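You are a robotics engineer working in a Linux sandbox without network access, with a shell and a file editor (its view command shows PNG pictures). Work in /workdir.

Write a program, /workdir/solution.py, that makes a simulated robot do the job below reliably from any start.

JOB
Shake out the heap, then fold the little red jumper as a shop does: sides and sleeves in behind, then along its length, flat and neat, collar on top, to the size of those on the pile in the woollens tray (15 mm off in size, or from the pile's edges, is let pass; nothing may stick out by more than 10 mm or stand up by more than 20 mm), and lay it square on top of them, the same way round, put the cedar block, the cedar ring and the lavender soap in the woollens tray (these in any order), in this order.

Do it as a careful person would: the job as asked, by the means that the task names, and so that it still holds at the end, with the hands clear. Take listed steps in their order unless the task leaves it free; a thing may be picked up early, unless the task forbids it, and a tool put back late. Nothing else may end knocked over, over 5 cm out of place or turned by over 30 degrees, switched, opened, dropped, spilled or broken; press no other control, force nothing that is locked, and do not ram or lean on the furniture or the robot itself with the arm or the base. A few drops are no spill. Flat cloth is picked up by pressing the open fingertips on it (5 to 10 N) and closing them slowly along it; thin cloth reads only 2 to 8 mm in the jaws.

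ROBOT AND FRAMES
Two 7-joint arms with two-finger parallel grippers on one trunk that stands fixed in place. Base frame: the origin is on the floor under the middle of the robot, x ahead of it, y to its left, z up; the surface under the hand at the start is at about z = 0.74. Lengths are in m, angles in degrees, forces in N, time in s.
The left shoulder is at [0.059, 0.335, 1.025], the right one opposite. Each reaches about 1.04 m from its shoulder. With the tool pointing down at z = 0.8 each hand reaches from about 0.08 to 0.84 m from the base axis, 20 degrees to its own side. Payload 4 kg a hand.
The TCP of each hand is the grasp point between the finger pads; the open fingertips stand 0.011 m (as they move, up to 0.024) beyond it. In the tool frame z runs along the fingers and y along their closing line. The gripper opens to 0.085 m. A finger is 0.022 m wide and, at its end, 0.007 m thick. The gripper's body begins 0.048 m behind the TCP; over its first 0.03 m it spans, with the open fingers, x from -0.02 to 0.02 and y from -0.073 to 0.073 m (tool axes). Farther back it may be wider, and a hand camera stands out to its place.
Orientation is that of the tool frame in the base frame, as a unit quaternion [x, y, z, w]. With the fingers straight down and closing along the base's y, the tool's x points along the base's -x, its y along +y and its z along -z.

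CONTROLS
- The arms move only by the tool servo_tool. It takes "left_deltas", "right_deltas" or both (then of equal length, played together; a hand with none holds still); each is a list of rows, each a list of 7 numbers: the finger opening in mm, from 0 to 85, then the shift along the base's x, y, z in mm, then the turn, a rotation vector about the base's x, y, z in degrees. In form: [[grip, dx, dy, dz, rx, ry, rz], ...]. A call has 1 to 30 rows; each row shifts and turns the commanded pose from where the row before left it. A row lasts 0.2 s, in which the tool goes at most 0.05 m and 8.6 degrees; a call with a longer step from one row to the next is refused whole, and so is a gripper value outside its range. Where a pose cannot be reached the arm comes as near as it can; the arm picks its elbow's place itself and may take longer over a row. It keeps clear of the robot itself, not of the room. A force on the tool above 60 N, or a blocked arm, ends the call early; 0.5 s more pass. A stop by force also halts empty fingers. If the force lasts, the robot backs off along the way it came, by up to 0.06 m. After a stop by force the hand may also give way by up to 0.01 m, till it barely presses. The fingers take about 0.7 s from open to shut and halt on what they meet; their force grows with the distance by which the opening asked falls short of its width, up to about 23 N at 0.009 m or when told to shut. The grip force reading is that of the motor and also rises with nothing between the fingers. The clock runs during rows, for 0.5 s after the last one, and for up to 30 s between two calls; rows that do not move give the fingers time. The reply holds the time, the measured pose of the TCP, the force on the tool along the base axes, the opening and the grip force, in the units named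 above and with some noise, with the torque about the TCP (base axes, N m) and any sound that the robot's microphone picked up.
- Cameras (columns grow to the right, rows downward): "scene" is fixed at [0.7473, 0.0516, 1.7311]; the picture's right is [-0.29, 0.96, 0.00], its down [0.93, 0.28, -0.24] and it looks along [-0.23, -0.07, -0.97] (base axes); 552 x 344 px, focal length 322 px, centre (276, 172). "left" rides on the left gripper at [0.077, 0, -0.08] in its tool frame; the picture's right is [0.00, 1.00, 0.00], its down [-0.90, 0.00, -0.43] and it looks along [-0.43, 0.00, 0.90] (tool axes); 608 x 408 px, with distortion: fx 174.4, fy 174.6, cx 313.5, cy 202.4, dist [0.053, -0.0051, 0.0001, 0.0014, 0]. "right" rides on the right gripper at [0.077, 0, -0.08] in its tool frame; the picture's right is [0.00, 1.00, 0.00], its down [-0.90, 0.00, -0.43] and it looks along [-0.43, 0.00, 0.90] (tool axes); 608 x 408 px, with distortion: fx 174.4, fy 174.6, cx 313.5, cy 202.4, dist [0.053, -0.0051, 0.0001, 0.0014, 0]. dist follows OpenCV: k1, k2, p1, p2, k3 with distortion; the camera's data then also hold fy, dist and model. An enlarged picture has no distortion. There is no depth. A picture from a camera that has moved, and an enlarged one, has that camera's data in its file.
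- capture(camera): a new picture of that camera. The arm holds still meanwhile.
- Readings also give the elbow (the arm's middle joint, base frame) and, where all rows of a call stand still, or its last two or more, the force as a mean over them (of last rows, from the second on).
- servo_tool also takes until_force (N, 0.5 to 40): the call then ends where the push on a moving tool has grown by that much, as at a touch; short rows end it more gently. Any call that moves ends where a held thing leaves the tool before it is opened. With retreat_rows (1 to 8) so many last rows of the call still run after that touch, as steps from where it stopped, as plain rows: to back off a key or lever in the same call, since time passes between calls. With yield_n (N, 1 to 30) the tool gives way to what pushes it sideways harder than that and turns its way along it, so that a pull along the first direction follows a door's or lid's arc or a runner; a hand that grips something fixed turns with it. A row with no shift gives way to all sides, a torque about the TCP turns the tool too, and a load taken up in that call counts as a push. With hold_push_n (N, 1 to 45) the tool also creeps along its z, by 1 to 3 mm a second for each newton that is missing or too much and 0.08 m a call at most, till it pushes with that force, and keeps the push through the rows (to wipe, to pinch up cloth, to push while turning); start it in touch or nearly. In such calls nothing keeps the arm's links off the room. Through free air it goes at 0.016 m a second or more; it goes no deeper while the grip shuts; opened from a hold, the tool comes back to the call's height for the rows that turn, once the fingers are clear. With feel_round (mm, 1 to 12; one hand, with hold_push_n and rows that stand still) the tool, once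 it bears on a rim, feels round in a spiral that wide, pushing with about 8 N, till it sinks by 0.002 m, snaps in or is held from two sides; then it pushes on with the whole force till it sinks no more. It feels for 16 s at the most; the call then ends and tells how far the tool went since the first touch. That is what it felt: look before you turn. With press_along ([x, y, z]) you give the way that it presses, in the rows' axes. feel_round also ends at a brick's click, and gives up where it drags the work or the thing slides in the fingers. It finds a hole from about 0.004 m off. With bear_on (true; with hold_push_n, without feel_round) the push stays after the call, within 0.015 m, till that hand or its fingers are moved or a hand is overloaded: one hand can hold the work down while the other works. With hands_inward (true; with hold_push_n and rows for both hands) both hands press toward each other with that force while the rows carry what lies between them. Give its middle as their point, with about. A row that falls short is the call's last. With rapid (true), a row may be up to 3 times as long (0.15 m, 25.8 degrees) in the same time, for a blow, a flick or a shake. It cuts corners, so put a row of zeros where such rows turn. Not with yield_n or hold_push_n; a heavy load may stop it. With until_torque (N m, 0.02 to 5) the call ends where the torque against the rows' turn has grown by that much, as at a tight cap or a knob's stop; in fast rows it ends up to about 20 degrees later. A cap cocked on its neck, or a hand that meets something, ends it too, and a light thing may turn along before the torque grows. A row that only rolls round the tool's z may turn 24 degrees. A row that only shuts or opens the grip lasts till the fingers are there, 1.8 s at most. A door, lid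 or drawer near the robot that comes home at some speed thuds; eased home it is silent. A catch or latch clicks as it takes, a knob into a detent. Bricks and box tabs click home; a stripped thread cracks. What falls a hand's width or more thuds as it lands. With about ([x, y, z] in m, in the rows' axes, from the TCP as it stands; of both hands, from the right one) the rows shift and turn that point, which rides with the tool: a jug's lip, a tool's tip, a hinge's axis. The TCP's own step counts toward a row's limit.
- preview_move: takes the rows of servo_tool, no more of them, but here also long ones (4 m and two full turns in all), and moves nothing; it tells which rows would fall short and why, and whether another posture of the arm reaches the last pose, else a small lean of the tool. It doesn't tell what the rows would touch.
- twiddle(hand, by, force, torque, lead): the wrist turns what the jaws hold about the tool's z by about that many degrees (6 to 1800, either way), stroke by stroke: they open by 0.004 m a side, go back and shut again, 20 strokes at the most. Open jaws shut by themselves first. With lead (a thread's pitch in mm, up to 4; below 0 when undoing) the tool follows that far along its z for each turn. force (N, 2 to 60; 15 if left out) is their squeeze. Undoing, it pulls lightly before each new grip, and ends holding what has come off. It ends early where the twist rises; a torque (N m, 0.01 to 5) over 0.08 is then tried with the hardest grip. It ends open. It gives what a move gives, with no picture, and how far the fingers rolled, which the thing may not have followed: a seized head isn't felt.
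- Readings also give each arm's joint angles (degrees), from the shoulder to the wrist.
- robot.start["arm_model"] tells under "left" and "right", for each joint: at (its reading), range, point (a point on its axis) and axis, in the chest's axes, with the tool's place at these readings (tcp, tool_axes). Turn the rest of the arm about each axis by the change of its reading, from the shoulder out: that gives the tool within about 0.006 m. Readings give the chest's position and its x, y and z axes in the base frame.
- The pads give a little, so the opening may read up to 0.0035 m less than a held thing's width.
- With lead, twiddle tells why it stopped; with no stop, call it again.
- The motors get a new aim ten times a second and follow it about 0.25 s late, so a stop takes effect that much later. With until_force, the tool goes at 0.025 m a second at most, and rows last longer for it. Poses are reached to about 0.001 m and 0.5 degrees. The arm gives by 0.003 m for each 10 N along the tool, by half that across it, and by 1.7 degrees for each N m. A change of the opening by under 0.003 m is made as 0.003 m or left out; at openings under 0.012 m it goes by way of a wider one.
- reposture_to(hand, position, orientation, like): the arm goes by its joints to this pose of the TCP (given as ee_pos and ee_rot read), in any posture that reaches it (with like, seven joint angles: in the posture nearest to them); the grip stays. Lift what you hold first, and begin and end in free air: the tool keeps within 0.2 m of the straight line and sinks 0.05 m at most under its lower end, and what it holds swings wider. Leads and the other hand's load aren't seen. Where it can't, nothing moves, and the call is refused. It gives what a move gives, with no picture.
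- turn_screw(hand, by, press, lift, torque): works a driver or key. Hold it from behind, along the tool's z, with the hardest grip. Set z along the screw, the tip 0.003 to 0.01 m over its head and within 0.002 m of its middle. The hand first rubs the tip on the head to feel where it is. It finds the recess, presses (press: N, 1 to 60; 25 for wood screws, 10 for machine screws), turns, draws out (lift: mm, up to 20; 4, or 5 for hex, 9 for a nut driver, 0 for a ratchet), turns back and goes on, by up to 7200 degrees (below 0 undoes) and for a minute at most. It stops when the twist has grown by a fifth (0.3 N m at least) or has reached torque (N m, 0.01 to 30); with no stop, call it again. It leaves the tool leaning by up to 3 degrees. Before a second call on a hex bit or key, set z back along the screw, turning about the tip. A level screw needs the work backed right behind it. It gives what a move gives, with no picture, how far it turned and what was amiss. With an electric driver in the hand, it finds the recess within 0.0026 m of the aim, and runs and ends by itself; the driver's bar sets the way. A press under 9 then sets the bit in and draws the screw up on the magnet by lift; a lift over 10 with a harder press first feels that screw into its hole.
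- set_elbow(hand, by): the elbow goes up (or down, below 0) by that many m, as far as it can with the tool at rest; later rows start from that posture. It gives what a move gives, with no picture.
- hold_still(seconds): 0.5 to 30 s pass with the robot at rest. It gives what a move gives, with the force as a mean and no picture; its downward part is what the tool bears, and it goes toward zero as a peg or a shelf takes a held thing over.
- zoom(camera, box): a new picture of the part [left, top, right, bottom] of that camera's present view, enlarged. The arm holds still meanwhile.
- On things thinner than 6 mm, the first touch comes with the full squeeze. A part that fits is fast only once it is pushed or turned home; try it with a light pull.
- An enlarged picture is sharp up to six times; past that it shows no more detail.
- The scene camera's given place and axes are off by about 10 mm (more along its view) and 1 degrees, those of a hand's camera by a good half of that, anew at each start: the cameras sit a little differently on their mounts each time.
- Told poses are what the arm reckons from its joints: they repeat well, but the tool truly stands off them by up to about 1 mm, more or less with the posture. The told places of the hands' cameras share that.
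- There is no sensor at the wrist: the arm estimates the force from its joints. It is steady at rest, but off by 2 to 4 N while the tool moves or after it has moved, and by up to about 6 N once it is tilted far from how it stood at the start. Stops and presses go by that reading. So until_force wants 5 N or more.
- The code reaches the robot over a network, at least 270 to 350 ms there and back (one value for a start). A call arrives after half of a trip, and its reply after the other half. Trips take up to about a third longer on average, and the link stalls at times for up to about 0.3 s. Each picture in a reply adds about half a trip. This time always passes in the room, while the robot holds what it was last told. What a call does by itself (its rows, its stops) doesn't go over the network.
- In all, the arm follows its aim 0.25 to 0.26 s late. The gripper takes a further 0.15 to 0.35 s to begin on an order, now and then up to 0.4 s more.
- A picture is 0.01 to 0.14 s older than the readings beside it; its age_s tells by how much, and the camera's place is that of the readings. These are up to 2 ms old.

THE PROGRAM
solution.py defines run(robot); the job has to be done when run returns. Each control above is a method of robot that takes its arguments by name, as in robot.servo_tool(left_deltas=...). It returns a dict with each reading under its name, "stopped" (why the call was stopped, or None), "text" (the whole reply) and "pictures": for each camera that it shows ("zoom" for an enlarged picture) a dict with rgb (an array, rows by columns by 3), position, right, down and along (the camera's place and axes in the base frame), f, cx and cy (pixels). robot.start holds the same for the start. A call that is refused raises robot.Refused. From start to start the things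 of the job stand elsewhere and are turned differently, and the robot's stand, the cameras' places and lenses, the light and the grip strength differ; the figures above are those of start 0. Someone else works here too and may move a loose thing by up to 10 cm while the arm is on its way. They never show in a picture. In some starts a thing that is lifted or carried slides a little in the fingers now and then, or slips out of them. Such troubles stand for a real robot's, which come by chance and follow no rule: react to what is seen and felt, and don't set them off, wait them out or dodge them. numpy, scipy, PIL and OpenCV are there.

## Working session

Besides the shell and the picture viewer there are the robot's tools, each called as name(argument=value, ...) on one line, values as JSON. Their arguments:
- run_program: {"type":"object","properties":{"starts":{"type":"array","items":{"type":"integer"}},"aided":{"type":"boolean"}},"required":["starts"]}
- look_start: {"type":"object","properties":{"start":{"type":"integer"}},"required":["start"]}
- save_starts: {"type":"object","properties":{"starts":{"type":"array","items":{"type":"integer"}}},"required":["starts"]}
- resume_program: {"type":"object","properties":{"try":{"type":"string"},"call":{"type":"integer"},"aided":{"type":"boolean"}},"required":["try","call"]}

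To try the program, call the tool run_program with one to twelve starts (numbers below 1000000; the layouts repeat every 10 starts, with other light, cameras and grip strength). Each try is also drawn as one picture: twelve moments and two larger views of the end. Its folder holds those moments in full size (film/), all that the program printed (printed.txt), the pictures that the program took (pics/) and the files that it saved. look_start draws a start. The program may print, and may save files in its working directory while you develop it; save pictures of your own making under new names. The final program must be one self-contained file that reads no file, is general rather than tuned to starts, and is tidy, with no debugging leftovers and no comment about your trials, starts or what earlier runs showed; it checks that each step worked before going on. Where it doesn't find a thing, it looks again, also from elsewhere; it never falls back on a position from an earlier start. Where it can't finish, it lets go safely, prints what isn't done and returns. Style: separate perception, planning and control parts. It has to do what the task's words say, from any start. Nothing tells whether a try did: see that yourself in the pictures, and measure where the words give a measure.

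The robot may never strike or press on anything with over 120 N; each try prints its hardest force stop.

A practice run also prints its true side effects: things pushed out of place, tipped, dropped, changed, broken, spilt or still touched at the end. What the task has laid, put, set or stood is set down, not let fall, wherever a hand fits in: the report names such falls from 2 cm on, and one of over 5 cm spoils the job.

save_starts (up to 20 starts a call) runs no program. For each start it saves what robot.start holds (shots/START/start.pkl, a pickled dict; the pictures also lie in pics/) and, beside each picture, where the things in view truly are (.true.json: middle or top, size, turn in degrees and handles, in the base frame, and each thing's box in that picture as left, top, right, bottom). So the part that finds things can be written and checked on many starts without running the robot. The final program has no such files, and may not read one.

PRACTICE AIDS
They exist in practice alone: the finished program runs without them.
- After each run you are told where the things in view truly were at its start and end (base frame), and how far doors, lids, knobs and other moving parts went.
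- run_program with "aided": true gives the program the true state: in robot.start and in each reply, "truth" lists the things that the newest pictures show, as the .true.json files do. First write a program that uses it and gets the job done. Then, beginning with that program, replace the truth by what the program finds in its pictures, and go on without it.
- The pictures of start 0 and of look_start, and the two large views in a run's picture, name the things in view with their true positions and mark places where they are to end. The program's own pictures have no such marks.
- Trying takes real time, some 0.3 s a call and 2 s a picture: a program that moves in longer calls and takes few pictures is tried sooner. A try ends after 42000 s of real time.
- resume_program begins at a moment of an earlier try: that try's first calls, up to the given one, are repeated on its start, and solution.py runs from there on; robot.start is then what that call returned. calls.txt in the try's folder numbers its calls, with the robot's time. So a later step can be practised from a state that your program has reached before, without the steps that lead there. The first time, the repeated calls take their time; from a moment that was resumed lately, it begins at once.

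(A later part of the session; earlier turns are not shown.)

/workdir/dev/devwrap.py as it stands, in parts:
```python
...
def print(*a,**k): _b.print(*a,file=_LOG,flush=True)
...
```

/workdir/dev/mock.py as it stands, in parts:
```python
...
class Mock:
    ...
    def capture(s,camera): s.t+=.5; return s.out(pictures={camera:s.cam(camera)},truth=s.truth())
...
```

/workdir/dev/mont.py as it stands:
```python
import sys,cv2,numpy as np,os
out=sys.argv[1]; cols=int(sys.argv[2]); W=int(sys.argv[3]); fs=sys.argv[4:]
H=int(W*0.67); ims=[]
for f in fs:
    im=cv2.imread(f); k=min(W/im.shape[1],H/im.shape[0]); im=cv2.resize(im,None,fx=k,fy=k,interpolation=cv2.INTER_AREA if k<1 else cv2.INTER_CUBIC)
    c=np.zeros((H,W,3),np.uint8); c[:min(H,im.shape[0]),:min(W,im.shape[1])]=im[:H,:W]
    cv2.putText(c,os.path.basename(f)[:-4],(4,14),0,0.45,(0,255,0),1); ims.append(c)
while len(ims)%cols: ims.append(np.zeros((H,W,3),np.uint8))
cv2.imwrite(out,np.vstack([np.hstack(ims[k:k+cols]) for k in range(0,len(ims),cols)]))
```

View /tmp/a.png

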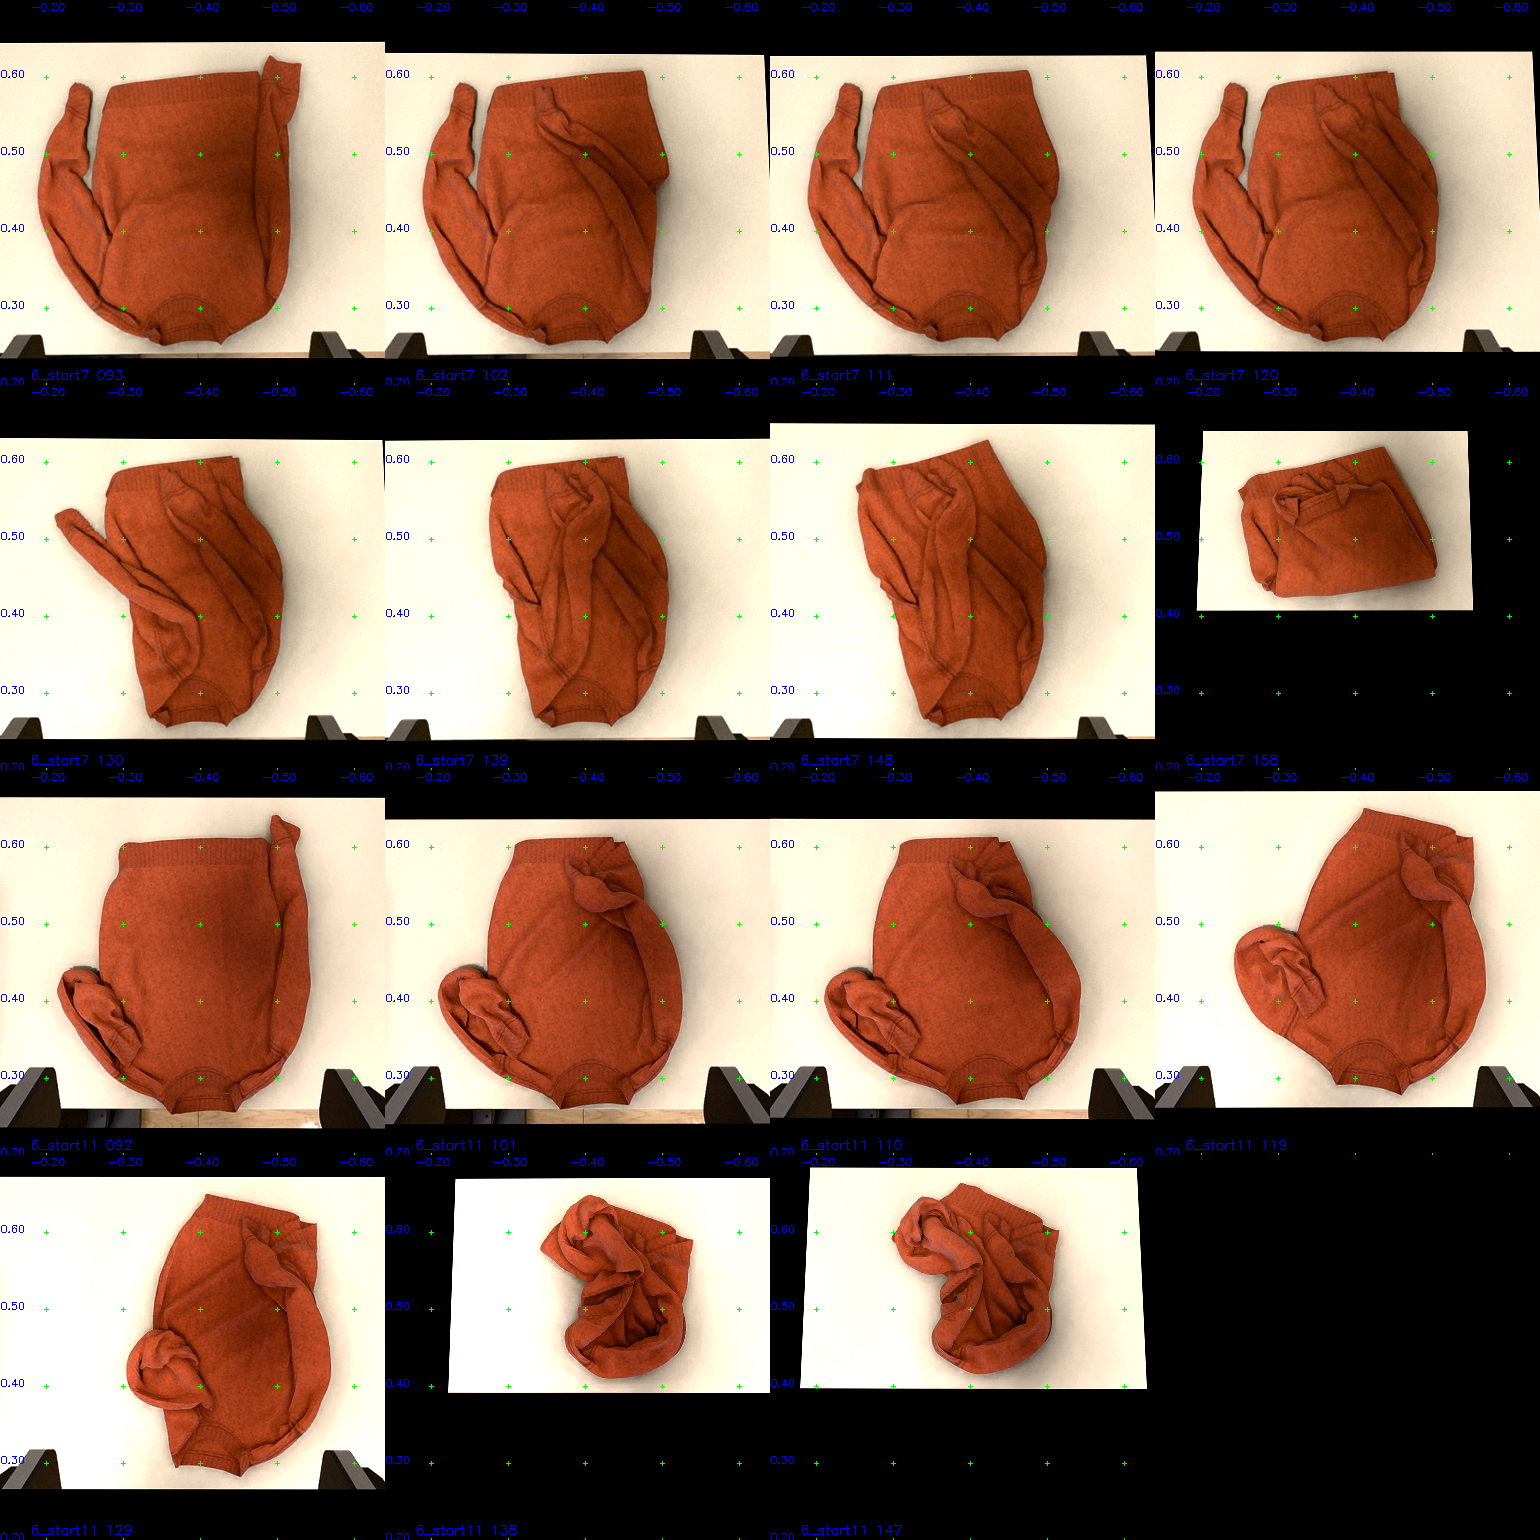

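```bash
cd /workdir/runs; cat 006_start*/log.txt | grep -o "^\[[0-9]*\] [a-z]* n[0-9]*r\? [0-9]*s" | sort -t' ' -k4 -n | tail -8; cat 006_start7/calls.txt | sed -n '1,6p;46,62p' | cut -c1-150; cat 006_start3/printed.txt; for s in 0 1 2 3 4 5 6 8 9 10 11; do echo == $s; grep -E "lowest|^end|span|^hem \(|real" 006_start$s/log.txt | cut -c1-90 | head -12| tr '\n' ';'; echo; done
cat > /workdir/solution.py <<'E'
import time
def run(robot):
    t=time.time()
    for _ in range(4): robot.capture(camera="left")
    print(round(t)%10000, round(time.time())%10000, sorted(robot.start.keys())[:30])
E
```

```text
[30] servo n17r 398s
[44] servo n14r 421s
[30] servo n17r 433s
[29] servo n1 434s
[30] servo n17r 440s
[30] servo n17r 448s
[30] servo n17r 477s
[46] servo n9r 497s
1 6.7 s reposture_to
2 15.2 s reposture_to
3 17.6 s servo_tool
4 17.9 s capture
5 21.2 s servo_tool
6 21.5 s capture
46 118.1 s servo_tool
47 120.2 s reposture_to
48 121.3 s reposture_to
49 121.6 s capture
50 122.2 s zoom
51 126.0 s servo_tool
52 134.7 s servo_tool
53 142.1 s servo_tool
54 145.6 s servo_tool
55 150.6 s servo_tool
56 152.3 s reposture_to
57 159.8 s reposture_to
58 160.1 s capture
59 160.7 s zoom
60 164.4 s servo_tool
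61 172.7 s servo_tool
62 180.1 s servo_tool
== 0
lowest 0.2015295244652089 L 0.35847047553479117;end [ 0.355 -0.404] -94.57913813046353;lowest 0.06031571629176402 L 0.729684283708236;end [ 0.373 -0.237] 84.02795473552096;span 0.7916842837082361;hem (Frame(origin=array([ 0.339, -0.55 ]), angle=-2.0700306530411012), 0.2491625975141535);hem (Frame(origin=array([ 0.25 , -0.391]), angle=-0.34936017950279563), 0.2460045731282245;real 6159;
== 1
lowest None L None;lowest 0.1302741721708215 L 0.22972582782917855;end [ 0.446 -0.357] -63.80142571932746;lowest -0.060065129704721776 L 0.8500651297047218;end [ 0.39  -0.356] 91.93027081112686;span 0.8613404444457784;real 2745;
== 2
lowest 0.24127909464081176 L 0.3187209053591883;end [ 0.403 -0.449] -89.0009657237488;lowest 0.108111232656804 L 0.681888767343196;end [ 0.431 -0.271] 95.07691515281756;span 0.6911583754180162;hem (Frame(origin=array([ 0.383, -0.456]), angle=-14.300277449185586), 0.23683855260493386;hem (Frame(origin=array([ 0.243, -0.387]), angle=0.0), 0.24149999999999994);    self.carry(HANDS, Step(pair(middle - [0.02, 0], 0.1, span, lean=28), 0.06),;               Step(pair([0.5, -0.39], 0.47, span, lean=28, pitch=28), 0.08), pause(HANDS,;               Step(pair([0.67, -0.39], 0.38, span, lean=28, pitch=35, twist=twist), 0.06);real 3802;
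== 3
lowest 0.23942212933963847 L 0.3205778706603616;end [ 0.44  -0.436] -107.80439021888803;lowest 0.10008380539692574 L 0.6899161946030743;end [ 0.433 -0.256] 94.08438728664555;
== 4
lowest 0.2640376765907191 L 0.29596232340928097;end [ 0.394 -0.397] -88.52577143248101;lowest None L None;lowest 0.19545602147043162 L 0.39454397852956846;end [ 0.418 -0.234] 83.26522087309402;lowest 0.22629211085811463 L 0.5637078891418854;end [ 0.367 -0.049] -85.4028680852535;
== 5
lowest 0.24768897393808054 L 0.3123110260619195;end [ 0.382 -0.413] -126.109627384651;lowest -0.017167792633562162 L 0.8071677926335622;end [ 0.46 -0.32] 94.41268926992787;span 0.7978061403239289;hem (Frame(origin=array([ 0.37 , -0.576]), angle=-15.255118703057803), 0.25653947064730603;hem (Frame(origin=array([ 0.258, -0.387]), angle=-1.3720916494606286), 0.25057184598434046;hem (Frame(origin=array([ 0.599, -0.346]), angle=-175.8608107442738), 0.22859625981192264);real 5878;
== 6
lowest 0.24134585310803947 L 0.3186541468919606;end [ 0.432 -0.392] -103.8831751878649;lowest -0.0034105853874897285 L 0.7934105853874898;end [ 0.426 -0.254] 89.16962102864251;span 0.8106288189716744;hem (Frame(origin=array([ 0.355, -0.526]), angle=10.366322603450499), 0.2500819865564091);hem (Frame(origin=array([ 0.248, -0.388]), angle=-1.767827055856074), 0.24311571319024197);hem (Frame(origin=array([ 0.599, -0.403]), angle=-171.1736290457721), 0.2443941488661297);real 6335;
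== 8
lowest 0.22683068556932473 L 0.3331693144306753;end [ 0.426 -0.401] -86.37422662756829;lowest 0.07676335778806509 L 0.713236642211935;end [ 0.439 -0.273] 85.47738708760517;span 0.775236642211935;hem (Frame(origin=array([ 0.359, -0.52 ]), angle=-6.490771634475692), 0.2521160447095741);hem (Frame(origin=array([ 0.256, -0.395]), angle=0.3410422788588505), 0.25200446424617173);hem (Frame(origin=array([ 0.608, -0.369]), angle=-181.53777238469746), 0.2235805224074762);span 0.13200698992472423;real 6701;
== 9
lowest 0.18473815140661198 L 0.37526184859338807;end [ 0.379 -0.401] -75.90369578775471;lowest 0.07352985282541469 L 0.7164701471745853;end [ 0.401 -0.257] 102.12952975105998;span 0.7784701471745854;hem (Frame(origin=array([ 0.379, -0.53 ]), angle=10.149151798968248), 0.2468628161550459);hem (Frame(origin=array([ 0.25 , -0.391]), angle=5.847255441273219), 0.2503023172086108);hem (Frame(origin=array([ 0.613, -0.417]), angle=-165.04643524681052), 0.24996499754965698;span 0.13200695454761757;real 6393;
== 10
lowest 0.17707689609395594 L 0.3829231039060441;end [ 0.375 -0.404] -63.56478782904713;lowest 0.09221032079610192 L 0.6977896792038981;end [ 0.378 -0.297] 91.65499354761596;span 0.7597896792038981;real 2913;
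== 11
lowest 0.23149721157178016 L 0.3285027884282199;end [ 0.371 -0.407] -95.24349405562857;lowest 0.112012893580833 L 0.677987106419167;end [ 0.372 -0.3  ] 102.07703250850459;span 0.739987106419167;hem (Frame(origin=array([ 0.304, -0.514]), angle=1.0416266760099688), 0.24754090571055126);hem (Frame(origin=array([ 0.251, -0.401]), angle=4.587978124072478), 0.24378115185551158);hem (Frame(origin=array([ 0.606, -0.416]), angle=-174.8055710922652), 0.23195258136093247);real 5642;
```

resume_program(try="006_start7", call=3)

```text
start 7: the program ran to its end; ended at 20 s after 4 calls; force stops 0; side effects: none; picture: runs/007_start7/film.png
truly, at the start (base frame, m): little red jumper middle [0.464, -0.33, 0.763], its own corners (two of the hem, then the upper outer ends) [[0.377, -0.369, 0.742], [0.375, -0.301, 0.743], [0.463, -0.256, 0.753], [0.527, -0.364, 0.745]], the middle of its top edge [0.486, -0.276, 0.742], 20% lying open; cedar block middle [0.706, -0.055, 0.75], turned -114.0 degrees; woollens tray top [0.442, 0.087, 0.745], turned -93.0 degrees; cedar ring middle [0.68, 0.065, 0.748], turned 74.0 degrees; lavender soap middle [0.741, -0.14, 0.75], turned -107.0 degrees; folded jumper middle [0.459, 0.056, 0.783], turned -92.0 degrees; folded jumper middle [0.468, 0.063, 0.758], turned -95.0 degrees; woollens tray middle [0.442, 0.087, 0.751], turned -93.0 degrees
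truly, at the end (base frame, m): little red jumper middle [0.464, -0.33, 0.763], its own corners (two of the hem, then the upper outer ends) [[0.377, -0.369, 0.742], [0.375, -0.301, 0.743], [0.463, -0.256, 0.753], [0.527, -0.364, 0.745]], the middle of its top edge [0.486, -0.276, 0.742], 20% lying open; cedar block middle [0.706, -0.055, 0.75], turned -114.0 degrees; woollens tray top [0.442, 0.087, 0.745], turned -93.0 degrees; cedar ring middle [0.68, 0.065, 0.748], turned 74.0 degrees; lavender soap middle [0.741, -0.14, 0.75], turned -107.0 degrees; folded jumper middle [0.459, 0.056, 0.783], turned -92.0 degrees; folded jumper middle [0.468, 0.063, 0.758], turned -95.0 degrees; woollens tray middle [0.442, 0.087, 0.751], turned -93.0 degrees
2258 2265 ['arm_model', 'chest axes', 'chest position', "left joints allow a turn about the tool's z of", 'left_ee_pos', 'left_ee_rot', 'left_elbow', 'left_finger_force', 'left_joint angles', 'left_width', 'left_wrist_force', 'left_wrist_torque', 'pictures', 'right_ee_pos', 'right_ee_rot', 'right_elbow', 'right_finger_force', 'right_joint angles', 'right_width', 'right_wrist_force', 'right_wrist_torque', 'stopped', 'text', 'time_s']
```

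resume_program(try="006_start0", call=3)

```text
start 0: the program ran to its end; ended at 23 s after 4 calls; force stops 0; side effects: none; picture: runs/008_start0/film.png
truly, at the start (base frame, m): little red jumper middle [0.471, -0.312, 0.764], its own corners (two of the hem, then the upper outer ends) [[0.484, -0.216, 0.745], [0.559, -0.398, 0.743], [0.496, -0.355, 0.748], [0.416, -0.318, 0.743]], the middle of its top edge [0.537, -0.288, 0.741], 20% lying open; cedar block middle [0.666, 0.179, 0.75], turned -82.0 degrees; woollens tray top [0.415, 0.075, 0.745], turned -88.0 degrees; cedar ring middle [0.631, -0.098, 0.748], turned 74.0 degrees; lavender soap middle [0.717, -0.227, 0.75], turned -65.0 degrees; folded jumper middle [0.435, 0.045, 0.783], turned -87.0 degrees; folded jumper middle [0.439, 0.053, 0.758], turned -90.0 degrees; woollens tray middle [0.415, 0.075, 0.751], turned -88.0 degrees
truly, at the end (base frame, m): little red jumper middle [0.471, -0.312, 0.764], its own corners (two of the hem, then the upper outer ends) [[0.484, -0.216, 0.745], [0.559, -0.398, 0.743], [0.496, -0.355, 0.748], [0.416, -0.318, 0.743]], the middle of its top edge [0.537, -0.288, 0.741], 20% lying open; cedar block middle [0.666, 0.179, 0.75], turned -82.0 degrees; woollens tray top [0.415, 0.075, 0.745], turned -88.0 degrees; cedar ring middle [0.631, -0.098, 0.748], turned 74.0 degrees; lavender soap middle [0.717, -0.227, 0.75], turned -65.0 degrees; folded jumper middle [0.435, 0.045, 0.783], turned -87.0 degrees; folded jumper middle [0.439, 0.053, 0.758], turned -90.0 degrees; woollens tray middle [0.415, 0.075, 0.751], turned -88.0 degrees
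2347 2354 ['arm_model', 'chest axes', 'chest position', "left joints allow a turn about the tool's z of", 'left_ee_pos', 'left_ee_rot', 'left_elbow', 'left_finger_force', 'left_joint angles', 'left_width', 'left_wrist_force', 'left_wrist_torque', 'pictures', 'right_ee_pos', 'right_ee_rot', 'right_elbow', 'right_finger_force', 'right_joint angles', 'right_width', 'right_wrist_force', 'right_wrist_torque', 'stopped', 'text', 'time_s']
```

```bash
cd /workdir/runs; for s in 1 4; do echo == $s; sed -n '28,62p' 006_start$s/log.txt | cut -c1-190 | grep -v repos; done; ls 006_start1/pics | grep png | tail -7; ls 006_start4/pics | grep png | tail -8; for s in 0 2 5 6 7 8 9 10 11; do grep "capture right T" 006_start$s/log.txt | sed -n '8,10p' | awk '{printf "%s %s | ", $(NF-1), $NF}'; echo; done; cd ../dev; python3 mont.py /tmp/a.png 4 390 $(ls ../runs/006_start1/pics/*.png | tail -5) $(ls ../runs/006_start4/pics/*.png | tail -7)
```

```text
== 1
[26] capture right T [[0.484,-0.216,0.745],[0.559,-0.398,0.743],[0.496,-0.355,0.748],[0.416,-0.318,0.743]] [0.537, -0.288, 0.741] 0.2 0.828
[27] servo n10r 8s t=63.3 L[0.462,-0.284,0.846] w85.3 F[0.2,0.4,2.0] q[45,62,-32,49,30,60,-4] R[0.359,-0.71,1.04] w85.3 F[0.9,-2.2,-1.7] q[-62,34,-10,62,-4,96,54]
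[28] servo n2 19s t=64.5 L[0.462,-0.284,0.789] w85.3 F[-1.9,0.6,2.5] q[45,66,-30,52,31,53,-6]
[29] servo n1 248s t=67.3 L[0.462,-0.284,0.789] w8.9 F[-0.9,0.4,3.0] q[45,66,-30,53,31,53,-6]
[30] servo n17r 477s t=73.0 L[0.411,-0.389,1.318] w8.4 F[0.2,-0.8,2.1] q[51,28,-22,64,29,16,-19] R[0.359,-0.71,1.04] w85.3 F[1.0,-2.8,-1.5] q[-62,34,-10,62,-4,96,54]
[31] capture right T [[0.439,-0.428,1.13],[0.451,-0.399,1.081],[0.453,-0.458,1.319],[0.413,-0.459,1.245]] [0.447, -0.455, 1.253] 0.1 1.367
lowest None L None
[32] servo n4r 139s t=75.4 L[0.411,-0.388,1.117] w8.4 F[-0.8,0.3,0.0] q[72,35,14,89,19,-20,-24]
[33] capture right T [[0.436,-0.428,0.93],[0.461,-0.398,0.881],[0.454,-0.458,1.118],[0.414,-0.458,1.045]] [0.447, -0.454, 1.053] 0.1 1.166
lowest 0.1302741721708215 L 0.22972582782917855
[34] servo n6r 199s t=78.6 L[0.416,-0.221,0.866] w8.4 F[0.2,1.8,2.2] q[42,44,-21,86,22,29,-7]
[35] capture right T [[0.413,-0.312,0.741],[0.46,-0.372,0.741],[0.452,-0.273,0.81],[0.399,-0.245,0.767]] [0.433, -0.238, 0.768] 0.16 0.897
end [ 0.446 -0.357] -63.80142571932746
[36] servo n7r 215s t=81.8 R[0.447,-0.361,0.79] w70.5 F[3.5,-1.7,-0.3] q[-40,48,-39,105,18,47,112]
[37] servo n9 322s t=85.3 R[0.449,-0.363,0.766] w5.7 F[0.7,-1.1,7.2] q[-39,50,-37,105,19,44,111]
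pinch {'right': (70, 5.7, np.float64(7.2))}
[38] servo n14r 252s t=90.5 L[0.42,0.02,0.981] w85.3 F[-1.0,-1.5,2.0] q[-38,56,-82,117,16,22,55] R[0.404,-0.295,1.549] w5.1 F[1.6,-1.7,-4.3] q[-95,-1,-42,49,-81,110,51]
[39] capture left T [[0.361,-0.187,0.804],[0.412,-0.286,1.535],[0.405,-0.34,1.316],[0.481,-0.291,1.011]] [0.413, -0.348, 1.149] 0.11 1.561
lowest -0.060065129704721776 L 0.8500651297047218
[40] servo n6r 85s t=93.8 R[0.404,-0.474,1.429] w5.1 F[0.2,-2.5,-1.2] q[-99,15,-44,60,-64,108,76]
[41] capture left T [[0.374,-0.339,0.749],[0.413,-0.466,1.415],[0.431,-0.52,1.193],[0.486,-0.443,0.891]] [0.437, -0.519, 1.026] 0.12 1.441
end [ 0.39  -0.356] 91.93027081112686
[42] servo n7r 101s t=97.7 L[0.39,-0.351,0.79] w70.5 F[0.7,0.6,2.0] q[52,67,-26,47,19,53,20]
[43] servo n9 99s t=100.6 L[0.39,-0.353,0.764] w53.2 F[-0.6,0.7,0.7] q[53,69,-25,48,19,50,19]
     text: stopped in row 4 (left hand): the held thing left the tool; the commanded pose is now the measured one
[44] servo n3 72s t=102.8 L[0.392,-0.349,0.767] w20.5 F[-2.0,1.5,8.3] q[52,68,-25,49,19,50,19]
pinch {'left': (70, 20.5, np.float64(8.3))}
[45] servo n8r 117s t=105.7 L[0.392,-0.149,1.163] w4.9 F[-0.2,-2.0,1.3] q[56,32,-18,46,27,94,24] R[0.39,-0.943,1.165] w5.1 F[3.4,2.5,-1.1] q[-79,43,-25,33,-3,82,151]
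[46] servo n24 168s t=109.1 L[0.392,-0.149,1.163] w4.9 F[-0.7,0.2,0.2] q[56,32,-18,46,27,94,24] R[0.387,-1.01,1.161] w0.0 F[2.7,-1.5,-2.3] q[-80,44,-25,35,-2,69,154]
     text: stopped in row 14 (right hand): the held thing left the tool; the commanded pose is now the measured one
span 0.8613404444457784
Traceback (most recent call last):
  File "solution.py", line 1027, in run
    try: _run(p)
         ~~~~^^^
== 4
[26] capture right T [[0.377,-0.369,0.742],[0.375,-0.301,0.743],[0.463,-0.256,0.753],[0.527,-0.364,0.745]] [0.486, -0.276, 0.742] 0.2 0.81
[27] servo n10r 9s t=61.1 L[0.494,-0.32,0.846] w85.3 F[1.2,1.0,0.2] q[48,68,-30,35,29,64,0] R[0.36,-0.71,1.04] w85.3 F[0.4,-1.8,1.1] q[-62,34,-10,62,-3,96,53]
[28] servo n2 52s t=63.1 L[0.494,-0.319,0.787] w85.3 F[0.9,0.5,1.2] q[47,71,-29,39,29,57,-1]
[29] servo n1 260s t=66.5 L[0.493,-0.319,0.788] w10.4 F[0.9,0.6,0.7] q[47,71,-29,39,29,57,-1]
[30] servo n17r 394s t=72.1 L[0.41,-0.389,1.317] w10.4 F[2.8,-2.8,-0.9] q[54,27,-17,64,25,15,-18] R[0.36,-0.71,1.04] w85.3 F[-0.7,-0.5,0.7] q[-62,34,-10,62,-3,96,53]
[31] capture right T [[0.363,-0.441,1.043],[0.355,-0.392,1.007],[0.42,-0.369,1.194],[0.474,-0.459,1.231]] [0.43, -0.409, 1.245] 0.11 1.35
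lowest 0.2640376765907191 L 0.29596232340928097
[32] servo n8r 223s t=76.2 L[0.416,-0.222,0.882] w10.4 F[1.5,-1.8,-0.4] q[45,42,-18,86,16,30,-4]
[33] capture right T [[0.375,-0.412,0.747],[0.352,-0.39,0.743],[0.392,-0.176,0.77],[0.437,-0.27,0.749]] [0.414, -0.196, 0.805] 0.2 0.898
end [ 0.394 -0.397] -88.52577143248101
[34] servo n7r 185s t=79.5 R[0.394,-0.402,0.79] w70.4 F[0.4,-1.5,1.2] q[-51,41,-34,119,9,34,106]
[35] servo n9 242s t=82.9 R[0.395,-0.404,0.766] w4.8 F[-0.4,-1.1,11.5] q[-49,44,-32,119,11,30,105]
pinch {'right': (70, 4.8, np.float64(11.5))}
[36] servo n14r 393s t=88.2 L[0.42,0.02,0.981] w85.3 F[1.1,-3.5,0.0] q[-38,55,-80,117,9,21,62] R[0.404,-0.295,1.55] w3.2 F[0.2,-0.6,0.9] q[-89,-2,-35,50,-81,109,52]
[37] capture left T [[0.409,-0.289,1.537],[0.415,-0.277,1.53],[0.423,-0.319,1.267],[0.476,-0.313,1.316]] [0.447, -0.273, 1.166] 0.09 1.566
lowest None L None
[38] servo n4r 152s t=91.6 R[0.404,-0.296,1.35] w3.2 F[0.5,-1.1,0.8] q[-80,-14,-20,99,-75,106,92]
[39] capture left T [[0.409,-0.29,1.337],[0.416,-0.278,1.331],[0.425,-0.314,1.066],[0.476,-0.31,1.116]] [0.448, -0.267, 0.965] 0.09 1.366
lowest 0.19545602147043162 L 0.39454397852956846
[40] servo n8r 126s t=94.5 R[0.414,-0.466,0.981] w3.2 F[-0.8,-0.9,1.0] q[-49,12,-14,110,-20,56,91]
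[41] capture left T [[0.411,-0.469,0.967],[0.419,-0.461,0.946],[0.39,-0.317,0.747],[0.486,-0.336,0.757]] [0.446, -0.254, 0.742] 0.21 0.992
end [ 0.418 -0.234] 83.26522087309402
[42] servo n6r 157s t=97.9 L[0.419,-0.229,0.79] w70.0 F[-0.1,-0.5,0.0] q[37,58,-29,72,18,41,34]
[43] servo n9 240s t=101.7 L[0.42,-0.229,0.77] w11.2 F[0.3,-0.1,9.6] q[37,59,-28,73,18,38,34]
pinch {'left': (70, 11.2, np.float64(9.6))}
[44] servo n14r 421s t=106.4 L[0.41,-0.389,1.54] w10.8 F[3.3,-3.4,-1.6] q[59,29,-12,37,13,20,-6] R[0.359,-0.71,1.041] w85.3 F[0.4,-2.0,0.3] q[-55,34,4,62,-10,96,59]
[45] capture right T [[0.45,-0.33,1.263],[0.371,-0.457,1.295],[0.424,-0.448,1.461],[0.441,-0.408,1.476]] [0.435, -0.437, 1.545] 0.11 1.6
lowest 0.22629211085811463 L 0.5637078891418854
[46] servo n9r 497s t=109.6 L[0.409,-0.209,1.133] w10.8 F[3.1,-3.3,-1.9] q[58,29,11,126,16,-71,-12]
[47] capture right T [[0.448,-0.126,0.857],[0.375,-0.272,0.888],[0.423,-0.271,1.055],[0.44,-0.229,1.069]] [0.435, -0.257, 1.139] 0.11 1.193
end [ 0.367 -0.049] -85.4028680852535
029_left.png
034_right.png
041_right.png
043_right.png
046_right.png
052_left.png
054_left.png
034_right.png
042_right.png
044_right.png
050_left.png
052_left.png
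055_left.png
060_right.png
063_right.png
0.67 0.762 | 0.77 0.782 | 0.6 0.785 | 
0.58 0.778 | 0.75 0.774 | 
0.6 0.774 | 0.75 0.778 | 0.62 0.789 | 
0.62 0.771 | 0.79 0.774 | 0.61 0.776 | 
0.58 0.77 | 0.77 0.783 | 0.7 0.77 | 
0.63 0.764 | 0.76 0.774 | 0.67 0.772 | 
0.6 0.77 | 0.81 0.776 | 0.72 0.775 | 
0.48 0.771 | 
0.66 0.766 | 0.73 0.784 | 0.64 0.781 | 
```

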